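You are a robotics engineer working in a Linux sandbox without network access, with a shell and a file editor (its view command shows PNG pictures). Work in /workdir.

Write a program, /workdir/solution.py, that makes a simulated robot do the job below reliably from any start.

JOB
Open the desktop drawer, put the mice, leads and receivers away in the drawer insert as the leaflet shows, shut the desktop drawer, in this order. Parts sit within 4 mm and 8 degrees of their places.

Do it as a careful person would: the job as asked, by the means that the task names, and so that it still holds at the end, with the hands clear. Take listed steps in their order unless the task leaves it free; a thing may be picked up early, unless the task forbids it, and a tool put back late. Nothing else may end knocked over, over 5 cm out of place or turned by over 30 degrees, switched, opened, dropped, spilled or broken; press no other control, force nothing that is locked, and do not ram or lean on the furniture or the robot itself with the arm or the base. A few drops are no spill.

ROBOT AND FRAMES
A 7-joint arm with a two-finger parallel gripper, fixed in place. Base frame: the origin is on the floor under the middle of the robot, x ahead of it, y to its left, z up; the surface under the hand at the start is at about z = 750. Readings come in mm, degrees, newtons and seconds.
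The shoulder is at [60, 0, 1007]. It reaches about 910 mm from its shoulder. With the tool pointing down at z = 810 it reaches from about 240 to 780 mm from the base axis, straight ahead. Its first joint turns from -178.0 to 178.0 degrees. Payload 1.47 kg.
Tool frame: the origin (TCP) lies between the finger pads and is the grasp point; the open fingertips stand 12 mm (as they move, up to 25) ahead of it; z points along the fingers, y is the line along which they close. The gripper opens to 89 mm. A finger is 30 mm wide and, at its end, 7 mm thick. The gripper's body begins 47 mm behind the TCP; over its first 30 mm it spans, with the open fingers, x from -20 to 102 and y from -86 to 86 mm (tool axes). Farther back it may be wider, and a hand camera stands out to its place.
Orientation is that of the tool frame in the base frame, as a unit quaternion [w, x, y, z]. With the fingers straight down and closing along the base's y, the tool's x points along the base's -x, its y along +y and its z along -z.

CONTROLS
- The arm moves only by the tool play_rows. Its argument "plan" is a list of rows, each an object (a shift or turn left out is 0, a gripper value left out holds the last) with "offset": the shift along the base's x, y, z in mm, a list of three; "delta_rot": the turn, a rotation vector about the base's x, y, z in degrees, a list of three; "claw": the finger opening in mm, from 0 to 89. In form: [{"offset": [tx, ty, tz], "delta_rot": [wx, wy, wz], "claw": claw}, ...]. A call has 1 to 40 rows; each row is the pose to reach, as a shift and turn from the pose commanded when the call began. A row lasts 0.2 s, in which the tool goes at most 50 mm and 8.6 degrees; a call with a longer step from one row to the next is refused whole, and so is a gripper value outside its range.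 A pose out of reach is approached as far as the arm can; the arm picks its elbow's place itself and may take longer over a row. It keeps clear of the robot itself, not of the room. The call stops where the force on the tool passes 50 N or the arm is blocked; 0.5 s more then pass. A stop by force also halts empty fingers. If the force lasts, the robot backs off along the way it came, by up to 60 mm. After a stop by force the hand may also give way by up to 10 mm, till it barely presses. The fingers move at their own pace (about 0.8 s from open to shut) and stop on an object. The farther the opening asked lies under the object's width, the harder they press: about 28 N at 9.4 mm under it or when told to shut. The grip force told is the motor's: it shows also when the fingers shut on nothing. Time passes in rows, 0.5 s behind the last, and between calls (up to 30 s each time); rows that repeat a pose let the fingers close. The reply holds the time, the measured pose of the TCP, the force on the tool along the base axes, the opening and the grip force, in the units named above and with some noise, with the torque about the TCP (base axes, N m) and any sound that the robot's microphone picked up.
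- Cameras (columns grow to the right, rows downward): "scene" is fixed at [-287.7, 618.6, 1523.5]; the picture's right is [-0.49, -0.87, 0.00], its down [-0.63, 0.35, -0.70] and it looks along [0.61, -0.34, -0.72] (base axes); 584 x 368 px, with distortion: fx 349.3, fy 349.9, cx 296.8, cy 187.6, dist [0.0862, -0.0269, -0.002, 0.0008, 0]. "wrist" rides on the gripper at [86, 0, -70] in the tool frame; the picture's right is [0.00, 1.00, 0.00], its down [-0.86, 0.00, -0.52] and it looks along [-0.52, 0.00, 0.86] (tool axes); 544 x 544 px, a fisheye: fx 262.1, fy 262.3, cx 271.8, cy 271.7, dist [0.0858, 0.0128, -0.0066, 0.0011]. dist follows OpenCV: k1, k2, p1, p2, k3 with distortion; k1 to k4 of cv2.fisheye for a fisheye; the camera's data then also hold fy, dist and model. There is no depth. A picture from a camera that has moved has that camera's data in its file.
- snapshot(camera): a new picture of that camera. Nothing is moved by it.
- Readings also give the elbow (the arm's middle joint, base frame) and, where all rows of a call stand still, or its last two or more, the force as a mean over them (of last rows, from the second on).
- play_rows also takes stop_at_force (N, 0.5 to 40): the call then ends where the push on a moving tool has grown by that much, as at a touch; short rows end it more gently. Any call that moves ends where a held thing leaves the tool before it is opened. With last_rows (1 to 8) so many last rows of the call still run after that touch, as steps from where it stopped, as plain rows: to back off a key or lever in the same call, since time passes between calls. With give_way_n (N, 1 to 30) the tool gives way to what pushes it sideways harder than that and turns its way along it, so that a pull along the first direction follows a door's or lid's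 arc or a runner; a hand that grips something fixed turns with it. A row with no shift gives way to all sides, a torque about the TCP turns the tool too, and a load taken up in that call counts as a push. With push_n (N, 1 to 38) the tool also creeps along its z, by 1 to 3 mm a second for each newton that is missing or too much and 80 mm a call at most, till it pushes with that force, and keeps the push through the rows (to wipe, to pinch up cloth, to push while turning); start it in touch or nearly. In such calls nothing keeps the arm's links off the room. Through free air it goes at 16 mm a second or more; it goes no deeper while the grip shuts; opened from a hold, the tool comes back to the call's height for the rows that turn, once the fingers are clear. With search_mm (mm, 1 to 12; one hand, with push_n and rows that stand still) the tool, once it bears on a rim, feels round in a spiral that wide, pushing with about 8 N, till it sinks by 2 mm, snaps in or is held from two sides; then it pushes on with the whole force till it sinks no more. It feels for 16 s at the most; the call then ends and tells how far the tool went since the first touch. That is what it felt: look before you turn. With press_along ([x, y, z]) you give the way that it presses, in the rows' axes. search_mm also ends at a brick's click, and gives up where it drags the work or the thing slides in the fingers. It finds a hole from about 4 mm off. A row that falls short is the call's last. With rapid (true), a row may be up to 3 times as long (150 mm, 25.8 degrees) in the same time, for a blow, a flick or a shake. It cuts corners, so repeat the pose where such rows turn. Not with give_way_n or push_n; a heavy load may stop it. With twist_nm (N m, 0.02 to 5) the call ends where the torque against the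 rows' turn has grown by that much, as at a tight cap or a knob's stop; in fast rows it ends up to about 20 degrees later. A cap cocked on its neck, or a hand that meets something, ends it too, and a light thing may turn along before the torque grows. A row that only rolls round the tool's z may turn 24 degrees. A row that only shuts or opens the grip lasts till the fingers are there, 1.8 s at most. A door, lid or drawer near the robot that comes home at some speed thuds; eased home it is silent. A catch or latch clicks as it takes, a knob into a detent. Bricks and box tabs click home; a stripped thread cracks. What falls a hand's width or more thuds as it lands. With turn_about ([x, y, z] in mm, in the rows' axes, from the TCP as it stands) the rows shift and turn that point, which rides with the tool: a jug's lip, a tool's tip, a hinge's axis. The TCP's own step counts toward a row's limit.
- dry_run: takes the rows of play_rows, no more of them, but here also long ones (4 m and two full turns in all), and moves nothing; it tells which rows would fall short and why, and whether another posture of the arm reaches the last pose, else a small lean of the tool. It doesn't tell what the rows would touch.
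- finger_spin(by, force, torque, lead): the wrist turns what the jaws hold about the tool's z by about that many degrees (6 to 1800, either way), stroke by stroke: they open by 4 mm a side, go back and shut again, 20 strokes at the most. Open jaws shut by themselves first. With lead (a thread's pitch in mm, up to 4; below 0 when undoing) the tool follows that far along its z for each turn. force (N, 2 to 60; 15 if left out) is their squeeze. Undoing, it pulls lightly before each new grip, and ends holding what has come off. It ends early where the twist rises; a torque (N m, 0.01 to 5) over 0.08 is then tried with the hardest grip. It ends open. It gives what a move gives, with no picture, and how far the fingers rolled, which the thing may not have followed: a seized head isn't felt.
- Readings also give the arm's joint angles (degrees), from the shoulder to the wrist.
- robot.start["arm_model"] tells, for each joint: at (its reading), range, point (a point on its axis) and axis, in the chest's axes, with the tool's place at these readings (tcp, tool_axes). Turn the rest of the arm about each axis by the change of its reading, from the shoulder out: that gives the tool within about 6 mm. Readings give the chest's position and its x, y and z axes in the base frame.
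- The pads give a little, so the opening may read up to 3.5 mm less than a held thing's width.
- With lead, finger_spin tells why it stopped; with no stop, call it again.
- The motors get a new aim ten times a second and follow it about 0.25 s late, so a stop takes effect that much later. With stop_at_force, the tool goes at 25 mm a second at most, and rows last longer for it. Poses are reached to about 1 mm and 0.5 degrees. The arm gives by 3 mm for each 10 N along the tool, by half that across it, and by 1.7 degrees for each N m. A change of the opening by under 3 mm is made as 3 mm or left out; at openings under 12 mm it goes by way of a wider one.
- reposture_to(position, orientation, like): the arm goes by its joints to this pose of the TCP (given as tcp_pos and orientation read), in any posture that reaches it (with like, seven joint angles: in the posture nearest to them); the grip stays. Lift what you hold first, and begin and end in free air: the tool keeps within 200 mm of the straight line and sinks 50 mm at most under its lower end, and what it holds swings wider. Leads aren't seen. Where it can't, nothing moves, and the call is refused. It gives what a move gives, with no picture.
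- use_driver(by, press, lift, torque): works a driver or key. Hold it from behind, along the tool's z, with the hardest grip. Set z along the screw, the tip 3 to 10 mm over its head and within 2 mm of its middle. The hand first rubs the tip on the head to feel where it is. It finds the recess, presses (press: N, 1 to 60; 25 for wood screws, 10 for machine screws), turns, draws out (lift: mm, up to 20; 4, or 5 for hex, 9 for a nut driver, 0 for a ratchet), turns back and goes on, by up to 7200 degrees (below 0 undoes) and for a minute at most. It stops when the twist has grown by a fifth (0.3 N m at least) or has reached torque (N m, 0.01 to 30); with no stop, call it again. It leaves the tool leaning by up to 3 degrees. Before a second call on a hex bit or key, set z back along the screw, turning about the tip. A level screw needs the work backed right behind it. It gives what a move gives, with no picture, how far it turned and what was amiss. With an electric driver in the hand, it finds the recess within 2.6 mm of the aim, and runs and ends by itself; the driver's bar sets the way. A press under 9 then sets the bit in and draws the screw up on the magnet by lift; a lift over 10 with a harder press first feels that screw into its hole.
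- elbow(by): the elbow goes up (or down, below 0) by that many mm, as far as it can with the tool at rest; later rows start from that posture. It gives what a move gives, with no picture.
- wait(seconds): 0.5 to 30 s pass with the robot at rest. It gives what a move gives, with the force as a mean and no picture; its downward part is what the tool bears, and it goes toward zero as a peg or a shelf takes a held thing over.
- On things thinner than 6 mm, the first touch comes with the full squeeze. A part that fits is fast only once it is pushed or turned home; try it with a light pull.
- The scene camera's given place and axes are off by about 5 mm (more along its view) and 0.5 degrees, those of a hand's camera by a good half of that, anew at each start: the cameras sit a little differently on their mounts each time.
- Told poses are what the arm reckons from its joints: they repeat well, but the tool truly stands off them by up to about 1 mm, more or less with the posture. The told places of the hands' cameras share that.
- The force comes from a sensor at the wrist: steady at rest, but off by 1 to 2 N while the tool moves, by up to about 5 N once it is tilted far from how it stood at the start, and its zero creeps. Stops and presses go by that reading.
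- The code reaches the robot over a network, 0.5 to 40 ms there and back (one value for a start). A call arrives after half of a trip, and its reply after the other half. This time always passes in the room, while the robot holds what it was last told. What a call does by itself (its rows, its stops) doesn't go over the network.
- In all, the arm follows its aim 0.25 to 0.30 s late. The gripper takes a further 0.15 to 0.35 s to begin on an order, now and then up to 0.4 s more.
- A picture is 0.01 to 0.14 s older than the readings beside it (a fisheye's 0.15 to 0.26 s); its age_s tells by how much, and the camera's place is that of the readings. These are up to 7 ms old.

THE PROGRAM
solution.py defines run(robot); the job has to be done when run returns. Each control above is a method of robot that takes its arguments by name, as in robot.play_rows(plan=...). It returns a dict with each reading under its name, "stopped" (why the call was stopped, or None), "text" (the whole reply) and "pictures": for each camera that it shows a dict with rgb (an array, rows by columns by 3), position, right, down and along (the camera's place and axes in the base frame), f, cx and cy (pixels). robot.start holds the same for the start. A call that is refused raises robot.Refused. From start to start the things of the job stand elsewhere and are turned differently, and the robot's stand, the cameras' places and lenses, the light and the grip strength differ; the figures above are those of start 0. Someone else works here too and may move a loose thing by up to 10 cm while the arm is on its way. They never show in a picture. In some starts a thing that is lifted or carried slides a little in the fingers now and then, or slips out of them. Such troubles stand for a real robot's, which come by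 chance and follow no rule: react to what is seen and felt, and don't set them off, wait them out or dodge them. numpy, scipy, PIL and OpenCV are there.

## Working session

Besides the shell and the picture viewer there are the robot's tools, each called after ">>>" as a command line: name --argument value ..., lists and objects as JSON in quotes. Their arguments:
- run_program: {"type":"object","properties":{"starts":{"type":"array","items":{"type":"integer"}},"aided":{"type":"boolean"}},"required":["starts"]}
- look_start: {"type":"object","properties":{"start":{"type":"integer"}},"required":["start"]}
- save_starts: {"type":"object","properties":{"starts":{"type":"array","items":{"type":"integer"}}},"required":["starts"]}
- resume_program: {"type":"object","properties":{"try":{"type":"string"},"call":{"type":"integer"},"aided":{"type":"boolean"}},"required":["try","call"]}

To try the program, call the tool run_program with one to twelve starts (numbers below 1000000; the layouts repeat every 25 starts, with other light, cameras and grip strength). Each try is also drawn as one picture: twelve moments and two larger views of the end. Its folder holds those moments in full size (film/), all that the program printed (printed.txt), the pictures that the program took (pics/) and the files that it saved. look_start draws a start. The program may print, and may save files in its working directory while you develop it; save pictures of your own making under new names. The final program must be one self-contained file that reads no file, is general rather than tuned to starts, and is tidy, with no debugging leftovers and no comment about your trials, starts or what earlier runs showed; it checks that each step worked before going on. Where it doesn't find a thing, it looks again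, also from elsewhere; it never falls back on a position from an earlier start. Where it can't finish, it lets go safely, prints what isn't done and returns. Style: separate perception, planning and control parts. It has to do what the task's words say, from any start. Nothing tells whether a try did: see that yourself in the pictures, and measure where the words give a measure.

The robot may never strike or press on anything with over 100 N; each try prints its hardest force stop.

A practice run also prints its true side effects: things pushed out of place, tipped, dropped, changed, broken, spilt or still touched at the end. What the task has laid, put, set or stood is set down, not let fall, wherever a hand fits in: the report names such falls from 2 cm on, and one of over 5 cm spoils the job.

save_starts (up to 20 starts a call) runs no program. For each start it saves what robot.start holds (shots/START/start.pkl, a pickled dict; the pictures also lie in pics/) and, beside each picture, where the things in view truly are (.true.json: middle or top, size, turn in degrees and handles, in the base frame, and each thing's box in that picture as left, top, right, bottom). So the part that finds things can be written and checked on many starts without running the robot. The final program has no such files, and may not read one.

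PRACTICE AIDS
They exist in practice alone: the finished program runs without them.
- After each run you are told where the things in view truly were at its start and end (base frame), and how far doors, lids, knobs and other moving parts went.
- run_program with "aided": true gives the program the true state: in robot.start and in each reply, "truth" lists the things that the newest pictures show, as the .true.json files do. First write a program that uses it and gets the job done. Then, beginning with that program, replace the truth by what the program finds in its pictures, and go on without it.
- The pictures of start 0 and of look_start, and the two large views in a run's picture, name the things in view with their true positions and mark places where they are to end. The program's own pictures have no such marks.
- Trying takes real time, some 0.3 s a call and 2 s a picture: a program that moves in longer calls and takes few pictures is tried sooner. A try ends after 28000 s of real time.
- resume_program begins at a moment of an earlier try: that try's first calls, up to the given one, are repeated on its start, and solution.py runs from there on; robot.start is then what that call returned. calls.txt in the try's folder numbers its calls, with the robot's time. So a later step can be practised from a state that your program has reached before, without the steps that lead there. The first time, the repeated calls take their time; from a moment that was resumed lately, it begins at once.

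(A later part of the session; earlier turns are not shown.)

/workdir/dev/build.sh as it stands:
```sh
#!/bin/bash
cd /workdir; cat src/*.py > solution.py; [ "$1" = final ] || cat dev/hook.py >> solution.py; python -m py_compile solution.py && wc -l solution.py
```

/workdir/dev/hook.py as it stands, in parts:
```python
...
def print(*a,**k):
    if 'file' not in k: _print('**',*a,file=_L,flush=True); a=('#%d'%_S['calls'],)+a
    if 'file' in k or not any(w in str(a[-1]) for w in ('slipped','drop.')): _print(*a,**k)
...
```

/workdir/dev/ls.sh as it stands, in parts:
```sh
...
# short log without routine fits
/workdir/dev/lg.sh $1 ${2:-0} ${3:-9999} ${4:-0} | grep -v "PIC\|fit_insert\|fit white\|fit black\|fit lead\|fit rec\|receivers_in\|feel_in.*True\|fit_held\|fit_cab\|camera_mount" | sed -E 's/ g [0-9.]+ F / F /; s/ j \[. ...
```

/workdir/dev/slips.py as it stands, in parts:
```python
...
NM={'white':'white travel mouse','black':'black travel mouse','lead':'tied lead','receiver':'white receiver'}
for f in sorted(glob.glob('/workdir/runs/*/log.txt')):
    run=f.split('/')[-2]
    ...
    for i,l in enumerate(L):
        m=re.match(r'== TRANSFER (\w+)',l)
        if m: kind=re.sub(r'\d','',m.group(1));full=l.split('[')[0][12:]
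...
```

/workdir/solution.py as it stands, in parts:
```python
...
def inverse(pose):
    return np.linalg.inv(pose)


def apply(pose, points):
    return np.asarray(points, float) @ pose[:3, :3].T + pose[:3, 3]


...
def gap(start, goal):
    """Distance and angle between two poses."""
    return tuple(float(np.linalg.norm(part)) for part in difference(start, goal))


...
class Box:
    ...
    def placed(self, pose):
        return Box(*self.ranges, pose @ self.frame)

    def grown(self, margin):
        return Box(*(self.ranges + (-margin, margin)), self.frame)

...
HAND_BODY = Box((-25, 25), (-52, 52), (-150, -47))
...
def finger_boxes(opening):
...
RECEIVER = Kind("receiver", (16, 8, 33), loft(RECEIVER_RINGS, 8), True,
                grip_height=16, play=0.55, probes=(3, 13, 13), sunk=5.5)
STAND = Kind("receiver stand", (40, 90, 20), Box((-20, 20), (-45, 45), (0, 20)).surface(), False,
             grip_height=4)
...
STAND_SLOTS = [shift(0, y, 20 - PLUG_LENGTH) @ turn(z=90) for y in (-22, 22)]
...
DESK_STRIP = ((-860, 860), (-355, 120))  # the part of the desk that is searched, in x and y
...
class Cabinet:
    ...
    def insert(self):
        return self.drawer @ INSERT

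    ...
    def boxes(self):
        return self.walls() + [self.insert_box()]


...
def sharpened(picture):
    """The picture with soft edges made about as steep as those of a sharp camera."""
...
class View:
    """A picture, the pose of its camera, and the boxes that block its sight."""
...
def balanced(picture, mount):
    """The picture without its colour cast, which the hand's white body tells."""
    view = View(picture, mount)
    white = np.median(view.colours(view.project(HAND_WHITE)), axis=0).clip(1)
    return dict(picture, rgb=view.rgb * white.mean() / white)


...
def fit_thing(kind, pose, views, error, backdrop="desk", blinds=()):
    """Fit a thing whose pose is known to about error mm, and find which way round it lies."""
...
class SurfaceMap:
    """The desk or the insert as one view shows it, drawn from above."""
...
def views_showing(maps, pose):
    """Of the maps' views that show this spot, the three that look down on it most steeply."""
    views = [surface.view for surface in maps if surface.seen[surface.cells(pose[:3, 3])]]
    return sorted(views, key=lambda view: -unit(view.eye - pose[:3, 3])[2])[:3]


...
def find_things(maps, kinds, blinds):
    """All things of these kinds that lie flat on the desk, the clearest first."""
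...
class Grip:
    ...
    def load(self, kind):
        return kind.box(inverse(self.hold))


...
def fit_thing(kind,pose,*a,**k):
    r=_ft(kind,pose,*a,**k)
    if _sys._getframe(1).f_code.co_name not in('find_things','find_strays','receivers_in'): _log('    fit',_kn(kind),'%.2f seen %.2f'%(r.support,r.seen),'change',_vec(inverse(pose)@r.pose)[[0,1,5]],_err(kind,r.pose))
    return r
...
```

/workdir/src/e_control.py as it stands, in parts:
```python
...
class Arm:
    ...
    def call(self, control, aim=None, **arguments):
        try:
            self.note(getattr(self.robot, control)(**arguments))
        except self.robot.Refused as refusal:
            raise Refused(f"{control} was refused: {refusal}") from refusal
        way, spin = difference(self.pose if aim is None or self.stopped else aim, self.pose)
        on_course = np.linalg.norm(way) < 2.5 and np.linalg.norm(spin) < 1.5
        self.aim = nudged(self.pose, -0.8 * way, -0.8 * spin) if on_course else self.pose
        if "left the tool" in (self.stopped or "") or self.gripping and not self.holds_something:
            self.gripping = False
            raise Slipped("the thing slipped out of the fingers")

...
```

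>>> run_program --starts '[500,501,502,503,504,505,506,507,508,509,510,511]' --aided true

```text
start 500: the program ran to its end; ended at 596 s after 268 calls; force stops 0; side effects: none; picture: runs/053_start500/film.png
truly, at the start (base frame, mm): desktop drawer middle [532.0, 490.0, 780.0], slid to 0.0 (shut 0.0, open 165.0); white travel mouse middle [81.0, 520.0, 766.0], turned 22.0 degrees; white travel mouse middle [355.0, 370.0, 766.0], turned -63.0 degrees; black travel mouse middle [445.0, 56.0, 766.0], turned 71.0 degrees; black travel mouse middle [740.0, -31.0, 766.0], turned -115.0 degrees; tied lead middle [285.0, 272.0, 758.0], turned 62.0 degrees; white receiver middle [109.0, 405.0, 775.0], turned -37.0 degrees; tied lead middle [505.0, 330.0, 758.0], turned -158.0 degrees; white receiver middle [144.0, 378.0, 775.0], turned -37.0 degrees
truly, at the end (base frame, mm): desktop drawer middle [532.0, 490.0, 780.0], slid to -0.0 (shut 0.0, open 165.0); leaflet middle [575.0, 533.0, 971.0], turned -45.0 degrees; receiver stand middle [126.0, 392.0, 760.0], turned -37.0 degrees
truly, parts that move: desktop drawer slides from 0 (shut) to 165 (open) mm: 0 at the start, 0 to 165 on the way, -0 at the end
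#19 Looking again, as the white mouse is no longer where it was.
#268 Everything is put away and the drawer is shut.
calls 268 pics 50 cpu 111 wall 1362

start 501: the program ran to its end; ended at 585 s after 282 calls; force stops 0; side effects: none; picture: runs/053_start501/film.png
truly, at the start (base frame, mm): desktop drawer middle [603.0, 490.0, 780.0], slid to 0.0 (shut 0.0, open 165.0); white travel mouse middle [328.0, 538.0, 766.0], turned -1.0 degrees; white travel mouse middle [458.0, 441.0, 766.0], turned 6.0 degrees; black travel mouse middle [730.0, 123.0, 766.0], turned -175.0 degrees; black travel mouse middle [614.0, 285.0, 766.0], turned -89.0 degrees; tied lead middle [523.0, 368.0, 758.0], turned -46.0 degrees; white receiver middle [177.0, 385.0, 775.0], turned -42.0 degrees; tied lead middle [572.0, 18.0, 758.0], turned 132.0 degrees; white receiver middle [209.0, 356.0, 775.0], turned -42.0 degrees
truly, at the end (base frame, mm): desktop drawer middle [603.0, 490.0, 780.0], slid to -0.0 (shut 0.0, open 165.0); leaflet middle [646.0, 533.0, 971.0], turned -45.0 degrees; receiver stand middle [193.0, 371.0, 760.0], turned -41.0 degrees
truly, parts that move: desktop drawer slides from 0 (shut) to 165 (open) mm: 0 at the start, 0 to 165 on the way, -0 at the end
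#282 Everything is put away and the drawer is shut.
calls 282 pics 50 cpu 88 wall 1317

start 502: the program ran to its end; ended at 678 s after 317 calls; force stops 0; side effects: none; picture: runs/053_start502/film.png
truly, at the start (base frame, mm): desktop drawer middle [673.0, -80.0, 780.0], slid to 0.0 (shut 0.0, open 165.0); white travel mouse middle [434.0, 154.0, 766.0], turned 49.0 degrees; white travel mouse middle [324.0, 24.0, 766.0], turned -171.0 degrees; black travel mouse middle [332.0, -234.0, 766.0], turned -164.0 degrees; black travel mouse middle [382.0, -473.0, 766.0], turned -146.0 degrees; tied lead middle [516.0, -290.0, 758.0], turned 94.0 degrees; white receiver middle [459.0, 45.0, 775.0], turned -84.0 degrees; tied lead middle [530.0, -205.0, 758.0], turned 110.0 degrees; white receiver middle [464.0, 2.0, 775.0], turned -84.0 degrees; receiver stand middle [461.0, 23.0, 760.0], turned -84.0 degrees; leaflet middle [733.0, -90.0, 971.0], turned -91.0 degrees
truly, at the end (base frame, mm): desktop drawer middle [673.0, -80.0, 780.0], slid to -0.0 (shut 0.0, open 165.0); receiver stand middle [460.0, 24.0, 760.0], turned -83.0 degrees; leaflet middle [733.0, -90.0, 971.0], turned -91.0 degrees
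truly, parts that move: desktop drawer slides from 0 (shut) to 165 (open) mm: 0 at the start, 0 to 165 on the way, -0 at the end
#317 Everything is put away and the drawer is shut.
calls 317 pics 56 cpu 100 wall 1402

start 503: the program ran to its end; ended at 585 s after 280 calls; force stops 0; side effects: none; picture: runs/053_start503/film.png
truly, at the start (base frame, mm): desktop drawer middle [673.0, -30.0, 780.0], slid to 0.0 (shut 0.0, open 165.0); white travel mouse middle [533.0, 383.0, 766.0], turned -89.0 degrees; white travel mouse middle [424.0, -41.0, 766.0], turned -24.0 degrees; black travel mouse middle [580.0, -458.0, 766.0], turned -8.0 degrees; black travel mouse middle [424.0, -444.0, 766.0], turned 154.0 degrees; tied lead middle [489.0, -195.0, 758.0], turned -146.0 degrees; white receiver middle [348.0, 211.0, 775.0], turned -97.0 degrees; tied lead middle [531.0, 15.0, 758.0], turned 179.0 degrees; white receiver middle [343.0, 168.0, 775.0], turned -97.0 degrees; leaflet middle [734.0, -30.0, 971.0], turned -90.0 degrees
truly, at the end (base frame, mm): desktop drawer middle [673.0, -30.0, 780.0], slid to -0.0 (shut 0.0, open 165.0); leaflet middle [734.0, -30.0, 971.0], turned -90.0 degrees; receiver stand middle [345.0, 189.0, 760.0], turned -97.0 degrees
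truly, parts that move: desktop drawer slides from 0 (shut) to 165 (open) mm: 0 at the start, 0 to 165 on the way, -0 at the end; large binder clip handle turns from 0 (shut) to 32 (open) degrees: -0 at the start, -0 to -0 on the way, -0 at the end
#37 Looking again, as the lead is no longer where it was.
#280 Everything is put away and the drawer is shut.
calls 280 pics 52 cpu 97 wall 1256

start 504: the program ran to its end; ended at 677 s after 320 calls; force stops 0; side effects: none; picture: runs/053_start504/film.png
truly, at the start (base frame, mm): desktop drawer middle [638.0, 454.0, 780.0], slid to 0.0 (shut 0.0, open 165.0); white travel mouse middle [434.0, 354.0, 766.0], turned -32.0 degrees; white travel mouse middle [298.0, 521.0, 766.0], turned -161.0 degrees; black travel mouse middle [668.0, 228.0, 766.0], turned 6.0 degrees; black travel mouse middle [615.0, 84.0, 766.0], turned 65.0 degrees; tied lead middle [484.0, 240.0, 758.0], turned -80.0 degrees; white receiver middle [225.0, 418.0, 775.0], turned -57.0 degrees; tied lead middle [417.0, 146.0, 758.0], turned 63.0 degrees; white receiver middle [249.0, 381.0, 775.0], turned -57.0 degrees; receiver stand middle [237.0, 399.0, 760.0], turned -57.0 degrees
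truly, at the end (base frame, mm): desktop drawer middle [638.0, 454.0, 780.0], slid to -0.0 (shut 0.0, open 165.0); leaflet middle [684.0, 500.0, 971.0], turned -45.0 degrees; receiver stand middle [238.0, 399.0, 760.0], turned -57.0 degrees
truly, parts that move: desktop drawer slides from 0 (shut) to 165 (open) mm: 0 at the start, 0 to 165 on the way, -0 at the end
#21 Looking again, as the white mouse is no longer where it was.
#320 Everything is put away and the drawer is shut.
calls 320 pics 57 cpu 117 wall 1389

start 505: the program ran to its end; ended at 605 s after 287 calls; force stops 0; side effects: none; picture: runs/053_start505/film.png
truly, at the start (base frame, mm): desktop drawer middle [673.0, -30.0, 780.0], slid to 0.0 (shut 0.0, open 165.0); white travel mouse middle [489.0, 123.0, 766.0], turned 10.0 degrees; white travel mouse middle [589.0, 426.0, 766.0], turned 124.0 degrees; black travel mouse middle [471.0, -337.0, 766.0], turned 34.0 degrees; black travel mouse middle [471.0, -171.0, 766.0], turned -70.0 degrees; tied lead middle [336.0, -19.0, 758.0], turned 159.0 degrees; white receiver middle [302.0, 195.0, 775.0], turned -96.0 degrees; tied lead middle [347.0, -439.0, 758.0], turned 164.0 degrees; white receiver middle [297.0, 151.0, 775.0], turned -96.0 degrees; receiver stand middle [300.0, 173.0, 760.0], turned -96.0 degrees; leaflet middle [734.0, -30.0, 971.0], turned -90.0 degrees
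truly, at the end (base frame, mm): desktop drawer middle [673.0, -30.0, 780.0], slid to -0.0 (shut 0.0, open 165.0); leaflet middle [734.0, -30.0, 971.0], turned -90.0 degrees; receiver stand middle [299.0, 173.0, 760.0], turned -96.0 degrees
truly, parts that move: desktop drawer slides from 0 (shut) to 165 (open) mm: 0 at the start, 0 to 165 on the way, -0 at the end
#287 Everything is put away and the drawer is shut.
calls 287 pics 51 cpu 93 wall 1311

start 506: the program ran to its end; ended at 571 s after 268 calls; force stops 0; side effects: none; picture: runs/053_start506/film.png
truly, at the start (base frame, mm): desktop drawer middle [673.0, -80.0, 780.0], slid to 0.0 (shut 0.0, open 165.0); white travel mouse middle [358.0, 392.0, 766.0], turned -37.0 degrees; white travel mouse middle [369.0, 77.0, 766.0], turned 176.0 degrees; black travel mouse middle [329.0, -320.0, 766.0], turned -144.0 degrees; black travel mouse middle [474.0, -182.0, 766.0], turned 8.0 degrees; tied lead middle [558.0, 18.0, 758.0], turned -164.0 degrees; white receiver middle [355.0, 245.0, 775.0], turned -79.0 degrees; tied lead middle [389.0, -132.0, 758.0], turned 29.0 degrees; white receiver middle [364.0, 202.0, 775.0], turned -79.0 degrees
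truly, at the end (base frame, mm): desktop drawer middle [673.0, -80.0, 780.0], slid to 0.0 (shut 0.0, open 165.0); leaflet middle [734.0, -69.0, 971.0], turned -89.0 degrees; receiver stand middle [360.0, 223.0, 760.0], turned -78.0 degrees
truly, parts that move: desktop drawer slides from 0 (shut) to 165 (open) mm: 0 at the start, 0 to 165 on the way, 0 at the end
#268 Everything is put away and the drawer is shut.
calls 268 pics 48 cpu 100 wall 1298

start 507: the program ran to its end; ended at 1481 s after 573 calls; force stops 0; side effects: none; picture: runs/053_start507/film.png
truly, at the start (base frame, mm): desktop drawer middle [603.0, 419.0, 780.0], slid to 0.0 (shut 0.0, open 165.0); white travel mouse middle [341.0, 393.0, 766.0], turned 83.0 degrees; white travel mouse middle [277.0, 635.0, 766.0], turned -65.0 degrees; black travel mouse middle [703.0, -76.0, 766.0], turned -28.0 degrees; black travel mouse middle [549.0, 154.0, 766.0], turned 63.0 degrees; tied lead middle [506.0, 32.0, 758.0], turned -82.0 degrees; white receiver middle [239.0, 259.0, 775.0], turned -38.0 degrees; tied lead middle [525.0, 342.0, 758.0], turned -138.0 degrees; white receiver middle [274.0, 232.0, 775.0], turned -38.0 degrees
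truly, at the end (base frame, mm): desktop drawer middle [603.0, 419.0, 780.0], slid to -0.0 (shut 0.0, open 165.0); leaflet middle [628.0, 474.0, 971.0], turned -46.0 degrees; receiver stand middle [255.0, 244.0, 760.0], turned -35.0 degrees
truly, parts that move: desktop drawer slides from 0 (shut) to 165 (open) mm: 0 at the start, 0 to 165 on the way, -0 at the end
#573 Everything is put away and the drawer is shut.
calls 573 pics 118 cpu 789 wall 3246

start 508: the program ran to its end; ended at 597 s after 274 calls; force stops 0; side effects: none; picture: runs/053_start508/film.png
truly, at the start (base frame, mm): desktop drawer middle [673.0, -130.0, 780.0], slid to 0.0 (shut 0.0, open 165.0); white travel mouse middle [530.0, -33.0, 766.0], turned 143.0 degrees; white travel mouse middle [403.0, 217.0, 766.0], turned -114.0 degrees; black travel mouse middle [376.0, -217.0, 766.0], turned -53.0 degrees; black travel mouse middle [606.0, -497.0, 766.0], turned 91.0 degrees; tied lead middle [400.0, -77.0, 758.0], turned -87.0 degrees; white receiver middle [381.0, 96.0, 775.0], turned -108.0 degrees; tied lead middle [415.0, -490.0, 758.0], turned -3.0 degrees; white receiver middle [368.0, 54.0, 775.0], turned -108.0 degrees; receiver stand middle [374.0, 75.0, 760.0], turned -108.0 degrees; leaflet middle [737.0, -100.0, 971.0], turned -89.0 degrees
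truly, at the end (base frame, mm): desktop drawer middle [673.0, -130.0, 780.0], slid to 0.0 (shut 0.0, open 165.0); leaflet middle [737.0, -100.0, 971.0], turned -89.0 degrees; receiver stand middle [375.0, 75.0, 760.0], turned -108.0 degrees
truly, parts that move: desktop drawer slides from 0 (shut) to 165 (open) mm: 0 at the start, 0 to 165 on the way, 0 at the end
#156 Looking again, as the lead has moved.
#274 Everything is put away and the drawer is shut.
calls 274 pics 53 cpu 105 wall 1281

start 509: the program ran to its end; ended at 584 s after 265 calls; force stops 0; side effects: none; picture: runs/053_start509/film.png
truly, at the start (base frame, mm): desktop drawer middle [80.0, 672.0, 780.0], slid to 0.0 (shut 0.0, open 165.0); white travel mouse middle [5.0, 453.0, 766.0], turned -175.0 degrees; white travel mouse middle [-267.0, 490.0, 766.0], turned 117.0 degrees; black travel mouse middle [268.0, 379.0, 766.0], turned -135.0 degrees; black travel mouse middle [462.0, 535.0, 766.0], turned 157.0 degrees; tied lead middle [170.0, 536.0, 758.0], turned -25.0 degrees; white receiver middle [-148.0, 327.0, 775.0], turned 17.0 degrees; tied lead middle [160.0, 384.0, 758.0], turned 34.0 degrees; white receiver middle [-106.0, 340.0, 775.0], turned 17.0 degrees; leaflet middle [80.0, 734.0, 971.0], turned 0.0 degrees
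truly, at the end (base frame, mm): desktop drawer middle [80.0, 672.0, 780.0], slid to -0.0 (shut 0.0, open 165.0); leaflet middle [80.0, 734.0, 971.0], turned 0.0 degrees; receiver stand middle [-127.0, 334.0, 760.0], turned 17.0 degrees
truly, parts that move: desktop drawer slides from 0 (shut) to 165 (open) mm: 0 at the start, 0 to 165 on the way, -0 at the end
#265 Everything is put away and the drawer is shut.
calls 265 pics 47 cpu 95 wall 1302

start 510: the program ran to its end; ended at 751 s after 355 calls; force stops 0; side effects: none; picture: runs/053_start510/film.png
truly, at the start (base frame, mm): desktop drawer middle [673.0, -130.0, 780.0], slid to 0.0 (shut 0.0, open 165.0); white travel mouse middle [430.0, -97.0, 766.0], turned -107.0 degrees; white travel mouse middle [433.0, 369.0, 766.0], turned 19.0 degrees; black travel mouse middle [448.0, -217.0, 766.0], turned -76.0 degrees; black travel mouse middle [337.0, -580.0, 766.0], turned -156.0 degrees; tied lead middle [356.0, -308.0, 758.0], turned -175.0 degrees; white receiver middle [444.0, 208.0, 775.0], turned -76.0 degrees; tied lead middle [434.0, -466.0, 758.0], turned 150.0 degrees; white receiver middle [455.0, 165.0, 775.0], turned -76.0 degrees; leaflet middle [734.0, -123.0, 971.0], turned -91.0 degrees
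truly, at the end (base frame, mm): desktop drawer middle [673.0, -130.0, 780.0], slid to 0.0 (shut 0.0, open 165.0); leaflet middle [734.0, -123.0, 971.0], turned -91.0 degrees; receiver stand middle [449.0, 187.0, 760.0], turned -76.0 degrees
truly, parts that move: desktop drawer slides from 0 (shut) to 165 (open) mm: 0 at the start, 0 to 165 on the way, 0 at the end
#355 Everything is put away and the drawer is shut.
calls 355 pics 66 cpu 134 wall 1631

start 511: the program ran to its end; ended at 552 s after 263 calls; force stops 0; side effects: none; picture: runs/053_start511/film.png
truly, at the start (base frame, mm): desktop drawer middle [497.0, 525.0, 780.0], slid to 0.0 (shut 0.0, open 165.0); white travel mouse middle [241.0, 459.0, 766.0], turned 135.0 degrees; white travel mouse middle [62.0, 626.0, 766.0], turned 53.0 degrees; black travel mouse middle [531.0, 216.0, 766.0], turned 135.0 degrees; black travel mouse middle [521.0, 47.0, 766.0], turned -43.0 degrees; tied lead middle [657.0, 98.0, 758.0], turned 34.0 degrees; white receiver middle [70.0, 472.0, 775.0], turned -41.0 degrees; tied lead middle [429.0, 284.0, 758.0], turned -46.0 degrees; white receiver middle [103.0, 443.0, 775.0], turned -41.0 degrees
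truly, at the end (base frame, mm): desktop drawer middle [497.0, 525.0, 780.0], slid to -0.0 (shut 0.0, open 165.0); leaflet middle [544.0, 561.0, 971.0], turned -46.0 degrees; receiver stand middle [87.0, 457.0, 760.0], turned -41.0 degrees
truly, parts that move: desktop drawer slides from 0 (shut) to 165 (open) mm: 0 at the start, 0 to 165 on the way, -0 at the end
#263 Everything is put away and the drawer is shut.
calls 263 pics 48 cpu 80 wall 1231
```

```bash
cd /workdir && dev/build.sh final >/dev/null; (cd dev && python ver.py 053 2>&1 | sed 's/ z0.0//g; s/ z-0.5//g'); grep -c "^\*\* .*slipped" runs/053*/log.txt | sed 's#runs/053_start##; s#/log.txt##' | tr '\n' ' '; echo; grep -h "^    feel_in rec" runs/053*/log.txt | awk '{print $3,$5}' | sort | uniq -c; grep "^== \|^\*\*\|^    TRUE" runs/053_start507/log.txt | sed -E 's/Looking again, as the//; s/== TRANSFER/>/; s/ cost.*//; s/ +/ /g; s/\.[0-9]?([] ])/\1/g; s/receiver/r/g; s/ (travel )?mouse//; s/thing slipped out of the fingers/slip/' | paste -sd'|' | cut -c1-2600
```

```text
053_start500 ins w 0.9 -0° | w 0.3 -0° | b 1.0 -0° | b 0.9 -0° | l 1.6 -1° | l 1.5 -0° | r 0.1 -0° | r 0.9 -0°
053_start501 ins w 1.5 -0° | w 0.3 -0° | b 0.3 -0° | b 0.6 -0° | l 1.5 -0° | l 2.1 -0° | r 0.1 -0° | r 0.1 -0°
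053_start502 ins w 0.2 0° | w 1.6 0° | b 1.6 0° | b 0.2 0° | l 2.2 -1° | l 2.1 1° | r 0.2 0° | r 0.2 -1°
053_start503 ins w 1.2 0° | w 0.2 0° | b 0.2 0° | b 1.2 0° | l 1.2 -1° | l 2.2 0° | r 0.2 0° | r 0.2 0°
053_start504 ins w 0.9 0° | w 0.7 0° | b 1.1 1° | b 0.6 0° | l 2.1 0° | l 1.6 0° | r 1.1 0° | r 1.1 0°
053_start505 ins w 1.0 0° | w 1.0 0° | b 1.0 1° | b 0.2 0° | l 2.4 0° | l 1.0 1° | r 0.2 0° | r 0.2 0°
053_start506 ins w 1.0 0° | w 1.2 -1° | b 2.4 0° | b 1.2 0° | l 2.2 0° | l 3.2 0° | r 0.2 0° | r 0.2 0°
053_start507 ins w 0.9 -0° | w 1.9 -0° | b 1.3 -0° | b 0.9 -0° | l 2.5 -1° | l 2.1 -0° | r 1.3 -0° | r 0.1 -0°
053_start508 ins w 0.2 0° | w 0.2 0° | b 1.0 0° | b 1.6 0° | l 2.2 0° | l 0.8 0° | r 1.0 0° | r 0.8 0°
053_start509 ins w 0.8 0° | w 0.8 0° | b 2.3 0° | b 0.2 1° | l 1.6 0° | l 1.6 -1° | r 0.2 0° | r 0.2 -1°
053_start510 ins w 0.2 0° | w 1.0 0° | b 0.2 0° | b 0.2 0° | l 2.2 0° | l 1.3 1° | r 0.2 0° | r 1.0 0°
053_start511 ins w 0.6 0° | w 1.0 0° | b 0.3 0° | b 0.9 0° | l 1.5 -1° | l 1.5 0° | r 0.1 0° | r 0.1 1°
500:0 501:0 502:0 503:0 504:0 505:0 506:0 507:3 508:0 509:0 510:2 511:0 
     22 True 1
      2 True 3
> lead [ -0 -51 -92] -> [ 0 -230 0] desk az180 lean18|> white [-166 -143 128] -> [-240 -230 0] desk az90 lean0|> black [ 149 -167 107] -> [ 120 -230 0] desk az90 lean0|> r6 [-141 -313 96] -> [-320 -230 0] desk az90 lean0|> white [-237 -230 -0] -> [-126 -76 0 ] place az90 lean10|> white [-381 -18 -19] -> [-42 -76 0 ] place az90 lean10|> black [ 123 -228 0] -> [126 -76 -0 ] place az90 lean10|> black [ 421 -221 16] -> [ 42 -77 0 ] place az90 lean10|** slip.| TRUE black [ 59 -70 46] yaw -84 tilt 90|> black3 [ 59 -70 10 ] -> [ 100 -260 -0] desk az90 lean14| TRUE black [ 101 -264 28] yaw -91 tilt 90|> black3 [ 101 -262 -0] -> [ 118 -262 -0] desk az-90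 lean0|** slip.| TRUE black [ 121 -274 16] yaw -156 tilt 180|> black1 [ 121 -273 24] -> [ 360 -200 45] desk az-90 lean0| TRUE black [ 360 -200 16] yaw -135 tilt 180|> black1 [ 360 -199 45 ] -> [ 397 -236 27] desk az90 lean60|> black [ 368 -203 -135] -> [ 42 -75 0 ] place az90 lean10|** slip.|> black [ 313 -181 -110] -> [ 42 -74 -0 ] place az90 lean10|> lead [ 206 -284 -37] -> [198 -55 -0 ] place az90 lean18|> lead4 [ -2 -226 -0] -> [ 40 -260 0] desk az90 lean10|> lead [ 41 -263 0] -> [-198 -54 -0 ] place az90 lean10|> r [-318 -226 90] -> [-198 -118 180 ] place az-90 lean0|> r [ -99 -306 -170] -> [ 198 -117 180 ] place az-90 lean0|** Everything is put away and the drawer is shut.
```

```bash
cd /workdir && cat dev/ver.py | head -30; grep -n "SURVEY\|receivers_in\|r6\|receiver6" runs/053_start507/log.txt | head -8 | cut -c1-220; grep "fit_held lead" runs/053*/log.txt runs/052*/log.txt | python3 -c "
import sys,re,numpy as np
P=[];Q=[]
for l in sys.stdin:
    m=re.search(r'prior err \[(.*?)\] post err \[(.*?)\]',l)
    if m: P.append(np.array(m.group(1).split(),float));Q.append(np.array(m.group(2).split(),float))
P=np.array(P);Q=np.array(Q);np.set_printoptions(precision=1,suppress=True);print(len(P),P.mean(0),P.std(0),Q.mean(0),Q.std(0))"
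```

```text
# ver.py run...: true errors of the parts at the last drawer check (aided runs)
from rec import *
for run in sys.argv[1:]:
  for d in sorted(glob.glob('/workdir/runs/%s*'%run)):
    fs=sorted(glob.glob(d+'/p[0-9]*.pkl')); last=[]
    for f in fs[::-1]:
        r=pickle.load(open(f,'rb'))
        if 'check_drawer' in r['who']: last.append(r)
        if len(last)==2: break
    T={}
    for r in last:
        for t in r['truth'] or []: T[(t['name'],tuple(np.round(t['centre'],-1)))]=t
    dr=[t for t in T.values() if t['name']=='desktop drawer']
    cab=Cabinet(*last[0]['state']['cab']); out=[]
    ins=[t for t in T.values() if 'insert' in t['name']]
    I=cab.insert
    if ins: I=shift(*ins[0]['centre'][:2],777)@turn(z=bearing(I[:3,0])+(wrap(ins[0]['yaw']-bearing(I[:3,0]))+45)%90-45)
    for p in places_for([WHITE_MOUSE]*2+[BLACK_MOUSE]*2):
        P=I@p.local@shift(z=p.kind.size[2]/2)
        c=[t for t in T.values() if NM.get(t['name']) is p.kind]
        if not c: out.append('none');continue
        t=min(c,key=lambda t:np.linalg.norm(t['centre']-P[:3,3])); e=apply(inverse(P),t['centre']); a=wrap(t['yaw']-bearing(P[:3,0]))
        out.append('%s %.1f z%.1f %.0f°'%(p.kind.name[0],np.hypot(*e[:2]),e[2],a))
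    print(os.path.basename(d),'ins' if ins else 'est',' | '.join(out))
18:    receivers_in 2
19:    SURVEY 00000000 l(206,-283,8) l(-1,-51,8) w(-166,-143,16) w(-382,-17,16) b(421,-220,16) b(150,-167,16) S(-121,-308,10) r^0(-100,-305,26) r^0(-143,-311,26) 
88:    receivers_in 1
89:    SURVEY 00000000 w(-238,-229,16) l(205,-284,8) w(-382,-17,16) l(1,-229,8) b(421,-221,16) b(122,-230,16) S(-122,-304,10) r^0(-100,-304,26) r6^0(-142,-313,28) 
90:== TRANSFER receiver6 [-141.8 -313.5   96.7] -> [-320. -230.    0.] desk az90 lean0 cost 6.5
116:    receivers_in 1
117:    SURVEY 00000000 w(-238,-229,16) l(206,-283,8) l(1,-229,8) w(-382,-17,16) b(421,-220,16) b(122,-229,16) S(-121,-310,10) r^0(-100,-306,26) r(-318,-226,16) 
254:    receivers_in 1
37 [ 0.  -0.1  0.1 -0.  -0.1  0.1] [0.5 0.7 0.9 0.2 0.2 0.3] [ 0.3  0.4  0.1 -0.1  0.3  0.2] [0.5 1.3 0.9 0.5 0.4 0.7]
```

```bash
cd /workdir && sed -n 60,90p runs/053_start507/log.txt | grep PIC | cut -c1-60 | tail -4; cat > dev/t42.py <<'E'
import sys,pickle,glob,re,numpy as np,time
sys.path.insert(0,'/workdir')
from solution import *
np.set_printoptions(suppress=True,precision=1,linewidth=200)
rows=[]
for run in sorted(glob.glob('/workdir/runs/053_*')+glob.glob('/workdir/runs/052_*')):
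    def ld(n): return pickle.load(open(f'{run}/p{n:03d}.pkl','rb'))
    def view(r,m):
        hand=[b.grown(1).placed(r['tool']) for b in (*finger_boxes(r['opening']),HAND_BODY)]
        return View(balanced(sharpened(r['picture']),m),r['tool']@m,hand)
    L=open(run+'/log.txt').read().split('\n');pics=[];done=0
    for l in L:
        m=re.search(r'PIC (\d+) (\S+)',l)
        if m: pics.append(int(m.group(1)))
        if 'SURVEY 00000000' in l and done<3:
            done+=1
            nxt=ld(pics[-1]+1);c=Cabinet(*nxt['state']['cab']);c.opened=0
            rs=[ld(n) for n in pics[-3:]];vs=[view(r,nxt['mount']) for r in rs]
            desk=[SurfaceMap(v,c.pose,DESK_STRIP,'desk',c.boxes()) for v in vs]
            for st in find_things(desk,(STAND,),c.boxes())[:6]:
                ts=[t for r in rs for t in r['truth'] if t['name']=='receiver stand']
                e=min(np.linalg.norm(st.middle-t['centre']) for t in ts)
                if e>15: continue
                o=[]
                for slot in (st.pose@s for s in STAND_SLOTS):
                    v=views_showing(desk,slot)
                    for err in (2,3):
                        f=fit_thing(RECEIVER,slot,v,err);o.append('%.2f/%.1f'%(f.support,gap(f.pose,slot)[0]))
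                print(run[-3:],'y%.0f'%apply(inverse(c.pose),st.middle)[1],'err %.1f'%e,len(v),*o,flush=True)
E
python dev/t42.py | paste - - | cut -c1-150
```

```text
#55 PIC 11 wrist<check_unmoved<take<carry_out<carry_out<park
#68 PIC 12 wrist<views_from<survey<survey<open_drawer<do cpu
#70 PIC 13 wrist<views_from<survey<survey<open_drawer<do cpu
#72 PIC 14 wrist<views_from<survey<survey<open_drawer<do cpu
412 y-220 err 0.4 2 0.93/0.5 0.93/0.5 0.94/0.3 0.94/0.3	412 y-220 err 0.5 2 0.92/0.4 0.93/0.4 0.93/0.4 0.93/0.4
412 y-219 err 0.4 2 0.94/0.3 0.94/0.3 0.94/0.3 0.94/0.3	413 y-252 err 1.3 3 0.91/1.7 0.91/1.7 0.88/0.9 0.88/0.9
413 y-252 err 1.2 3 0.86/0.5 0.86/0.5 0.91/0.5 0.91/0.5	413 y-252 err 1.2 3 0.89/0.5 0.89/0.5 0.90/0.4 0.90/0.4
418 y-247 err 0.7 3 0.87/0.3 0.87/0.3 0.91/0.5 0.91/0.5	418 y-247 err 1.2 3 0.83/0.3 0.83/0.3 0.89/0.5 0.89/0.5
418 y-247 err 0.8 3 0.83/0.4 0.83/0.4 0.89/0.5 0.89/0.5	421 y-268 err 1.2 2 0.87/0.9 0.87/0.9 0.91/1.1 0.90/1.1
421 y-268 err 0.7 3 0.86/1.1 0.86/1.2 0.93/0.7 0.93/0.7	421 y-268 err 0.7 2 0.92/0.5 0.92/0.5 0.92/0.6 0.92/0.6
500 y-294 err 0.9 2 0.93/0.8 0.93/0.8 0.94/0.9 0.94/0.9	500 y-295 err 0.9 2 0.93/0.8 0.93/0.8 0.93/1.0 0.93/1.0
500 y-294 err 1.2 2 0.93/0.6 0.93/0.6 0.92/0.9 0.92/0.9	501 y-316 err 1.0 2 0.90/0.9 0.90/0.9 0.91/0.8 0.91/0.8
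501 y-316 err 1.3 2 0.86/1.8 0.86/1.8 0.94/1.1 0.94/1.1	502 y-152 err 0.5 3 0.90/0.1 0.90/0.1 0.91/0.1 0.91/0.1
502 y-215 err 0.2 3 0.91/0.3 0.91/0.3 0.90/0.3 0.90/0.3	503 y-268 err 0.8 2 0.87/0.4 0.87/0.4 0.88/0.3 0.88/0.3
503 y-269 err 0.6 2 0.91/0.5 0.90/0.5 0.94/0.6 0.93/0.6	503 y-269 err 0.5 2 0.89/0.3 0.89/0.3 0.93/0.7 0.93/0.7
504 y-262 err 1.9 2 0.88/0.7 0.88/0.7 0.87/0.4 0.87/0.5	504 y-262 err 2.0 2 0.89/0.5 0.89/0.5 0.91/0.6 0.91/0.6
504 y-262 err 2.0 2 0.87/0.5 0.87/0.6 0.90/0.6 0.90/0.6	505 y-312 err 0.7 2 0.94/1.1 0.94/1.1 0.94/1.3 0.94/1.3
505 y-312 err 1.1 2 0.92/1.6 0.92/1.6 0.94/1.2 0.94/1.2	506 y-249 err 7.2 2 0.94/6.8 0.94/6.8 0.94/6.5 0.94/6.6
506 y-250 err 0.8 2 0.93/0.4 0.93/0.4 0.94/0.6 0.94/0.6	507 y-308 err 2.1 2 0.87/1.1 0.87/1.1 0.93/1.4 0.93/1.4
507 y-304 err 3.5 2 0.86/0.6 0.87/0.6 0.90/5.9 0.90/6.0	507 y-310 err 2.3 2 0.85/0.7 0.85/0.7 0.24/5.3 0.25/5.6
508 y-237 err 0.5 3 0.93/0.6 0.93/0.6 0.94/0.5 0.94/0.5	508 y-237 err 0.6 2 0.93/0.4 0.93/0.4 0.93/0.4 0.93/0.5
509 y-278 err 0.7 2 0.90/1.4 0.90/1.4 0.93/1.6 0.93/1.7	509 y-278 err 0.7 2 0.88/1.7 0.88/1.7 0.94/1.7 0.94/1.7
510 y-163 err 0.5 2 0.89/0.4 0.89/0.4 0.92/0.5 0.92/0.5	510 y-200 err 0.5 2 0.93/0.3 0.93/0.4 0.92/1.1 0.92/1.1
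511 y-281 err 0.8 2 0.94/0.6 0.94/0.6 0.94/0.6 0.94/0.6	511 y-281 err 0.7 2 0.94/0.7 0.94/0.7 0.94/0.5 0.94/0.5
```

```bash
cd /workdir && ls && grep -n "def receivers_in" -A32 src/c3_things.py && cat dev/build.sh && wc -l src/* solution.py
```

```text
__pycache__
dev
pics
runs
shots
solution.py
src
start0
v
262:def receivers_in(stand, maps):
263-    """The receivers that stand in the slots of the stand."""
264-    found = []
265-    for slot in (stand.pose @ slot for slot in STAND_SLOTS):
266-        views = views_showing(maps, slot)
267-        fit = views and fit_thing(RECEIVER, slot, views, 2)
268-        if fit and fit.support > 0.65 and gap(fit.pose, slot)[0] < 3.5:
269-            found.append(Thing(RECEIVER, slot))
270-    return found
271-
272-
273-def insert_shape():
274-    holes = [rounded_rectangle(*pocket[:2, 3], *size) for pockets, size in
275-             ((MOUSE_POCKETS, (61, 105, 20)), (LEAD_POCKETS, (30.4, 86, 7))) for pocket in pockets]
276-    shape = Shape([(hole, DARK_LEFT) for hole in holes], step=2.5)
277-    shape.lines += [Edges.line(rounded_rectangle(*slot[:2, 3], 12.8, 5.2, 0.2), DARK_LEFT, 1.2)
278-                    for slot in RECEIVER_SLOTS]
279-    return shape
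280-
281-
282-def drawer_shape():
283-    """The insert's rim and the top of the drawer's front, in the insert's frame."""
284-    top = rounded_rectangle(0, 9, 2 * HALF_FRONT - 1, 18, 0.2) + (0, 0, CABINET_TOP - 0.8)
285-    return Shape([(rounded_rectangle(0, 0, *INSERT_SIZE, 0.2), BLUE_LEFT),
286-                  (apply(inverse(INSERT), top), LIGHT_LEFT)], step=6)
287-
288-
289-def fit_insert(world, shape, views, error, blinds=()):
290-    blinds = [*world.cabinet.blinds(), *blinds] + [thing.box.grown(3) for thing in world.things()]
291-    freedom = (error, error, 0, 0, 0, error / 6)
292-    return fit_shape(shape, world.cabinet.insert, views, freedom, 4 + 3 * error, blinds)
293-
294-
#!/bin/bash
cd /workdir; cat src/*.py > solution.py; [ "$1" = final ] || cat dev/hook.py >> solution.py; python -m py_compile solution.py && wc -l solution.py
   133 src/a_geometry.py
    66 src/b0_shapes.py
   342 src/b1_models.py
   132 src/c1_vision.py
   116 src/c2_cabinet.py
   324 src/c3_things.py
   148 src/c4_tumbled.py
   495 src/d_planning.py
   152 src/e_control.py
   344 src/f_skills.py
   198 src/g_job.py
  2450 solution.py
  4900 total
```

```bash
cd /workdir && sed -n 150,270p src/c3_things.py; grep -n "STAND_SLOTS" src/*.py
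```

```text
        return shift(*ray[:2] * (height - self.LEVEL) / ray[2]) @ pose

    def patches(self, width, length, light, least):
        """Poses at which a patch of this size stands out from what is around it, best first."""
        seen = self.seen.astype(np.float32)
        strength = ((self.light if light else self.dark) * seen).astype(np.float32)
        side = np.arange(-26, 27) * self.STEP
        spots, yaws, scores = grid(side, side, [0]), np.arange(0, 180, 15), []
        for yaw in yaws:
            x, y, _ = np.abs(apply(turn(z=-yaw), spots)).T
            beyond = np.maximum(x - width / 2, y - length / 2).reshape(len(side), -1)
            means = []
            for part in (beyond < -2, (beyond > 4) & (beyond < 12)):
                kernel = (part / part.sum()).astype(np.float32)
                share, total = (cv2.filter2D(m, -1, kernel, borderType=cv2.BORDER_CONSTANT)
                                for m in (seen, strength))
                means.append(total / np.maximum(share, 0.8 if not means else 0.3))
            scores.append(means[0] - means[1])
        best = np.max(scores, axis=0)
        peaks = np.argwhere((best == ndimage.maximum_filter(best, 13)) & (best > least))
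        return [self.frame @ shift(*(self.origin + peak * self.STEP))
                @ turn(z=yaws[np.argmax([score[tuple(peak)] for score in scores])])
                for peak in sorted(peaks, key=lambda peak: -best[tuple(peak)])[:6]]


def has_marks(kind, pose, views):
    """Whether a mouse shows its wheel, and a lead its blue band and its plug, in any of the views."""
    def band(view):
        points = grid((-4, 0, 4), (-30, 0, 30), [kind.size[2] - 1])
        blue = blueness(view.colours(view.project(apply(pose, points))).reshape(3, 3, 3).mean(0))
        return blue[1] - max(blue[0], blue[2])

    if kind in (*MICE, LEAD) and max(heading_evidence(kind, pose, view) for view in views) < 0.5:
        return False
    return kind.name != LEAD.name or max(map(band, views)) > 0.15


def is_new(thing, others):
    """Whether the thing doesn't take up the same room as any of the others."""
    return all(thing.box.distance(other.middle) >= 3 and other.box.distance(thing.middle) >= 3
               for other in others)


def is_outside(thing, boxes):
    return all(box.distance(thing.middle) > 3 for box in boxes)


def views_showing(maps, pose):
    """Of the maps' views that show this spot, the three that look down on it most steeply."""
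    views = [surface.view for surface in maps if surface.seen[surface.cells(pose[:3, 3])]]
    return sorted(views, key=lambda view: -unit(view.eye - pose[:3, 3])[2])[:3]


def best_first(found):
    """The things of (score, thing) pairs by falling score, leaving out any that overlap a better one."""
    things = []
    for _, thing in sorted(found, key=lambda entry: -entry[0]):
        if is_new(thing, things):
            things.append(thing)
    return things


def find_things(maps, kinds, blinds):
    """All things of these kinds that lie flat on the desk, the clearest first."""
    found = []
    for kind in kinds:
        width = np.ptp(kind.body[:, 0]) - 1
        settled = []
        for surface in maps:
            for pose in surface.patches(width, kind.size[1] - 4, kind.light, 0.25):
                views = views_showing(maps, pose)
                if not views or any(gap(pose, done)[0] < 25 for done in settled):
                    continue
                fit = fit_thing(kind, pose, views, 6, "desk", blinds)
                thing = Thing(kind, fit.pose)
                if (fit.support > (0.55 if kind.standing else 0.42) and fit.seen > 0.4
                        and has_marks(kind, fit.pose, views) and is_outside(thing, blinds)):
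                    found.append((fit.support - 0.2 * (kind is STAND), thing))
                    settled += [fit.pose] * (fit.support > 0.65)
    return best_first(found)


def is_white(thing, views):
    """Whether the top of a small thing is lighter than what is round it, on every side."""
    width, length = np.ptp(thing.kind.body[:, :2], axis=0)
    top = thing.pose @ shift(*thing.kind.top)
    sides = np.array([(1, 0, 0), (-1, 0, 0), (0, 1, 0), (0, -1, 0)]) * (width / 2 + 14, length / 2 + 14, 0)
    inside = grid((-width / 4, width / 4), (-length / 4, length / 4), [0])
    ratios = [grey_at(view, top, inside).mean() / np.sort(grey_at(view, top, sides))[-2] for view in views]
    return np.median(ratios) > 1.15


def find_strays(maps, known, blinds):
    """Receivers that stand or lie on the mapped surface, or lie on the stand, the clearest first."""
    found = []
    for surface in maps:
        for pose in surface.patches(14, 18, True, 0.2):
            views = views_showing(maps, pose)
            under = {thing.kind for thing in known if thing.box.distance(apply(pose, (0, 0, 14))) < 4}
            if not views or under - {STAND}:
                continue
            ways = [(RECEIVER, 0), *itertools.product(LYING_RECEIVERS, {0, STAND.size[2] * bool(under)})]
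            for kind, floor in ways:
                start = raised(surface.sighted(pose, floor + kind.size[2]), floor) @ shift(*-kind.top[:2])
                fit = fit_thing(kind, start @ turn(z=90 * (kind is RECEIVER)), views, 5, "desk", blinds)
                thing = Thing(kind, fit.pose)
                if (fit.support > 0.6 and fit.seen > 0.6 and is_white(thing, views)
                        and is_outside(thing, blinds) and is_new(thing, known)):
                    found.append((fit.support * fit.seen ** 0.5, thing))
    return best_first(found)


def receivers_in(stand, maps):
    """The receivers that stand in the slots of the stand."""
    found = []
    for slot in (stand.pose @ slot for slot in STAND_SLOTS):
        views = views_showing(maps, slot)
        fit = views and fit_thing(RECEIVER, slot, views, 2)
        if fit and fit.support > 0.65 and gap(fit.pose, slot)[0] < 3.5:
            found.append(Thing(RECEIVER, slot))
    return found
src/b1_models.py:127:STAND_SLOTS = [shift(0, y, 20 - PLUG_LENGTH) @ turn(z=90) for y in (-22, 22)]
src/b1_models.py:288:        slots = [thing.pose @ slot for slot in STAND_SLOTS if thing.kind is STAND]
src/c3_things.py:265:    for slot in (stand.pose @ slot for slot in STAND_SLOTS):
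```

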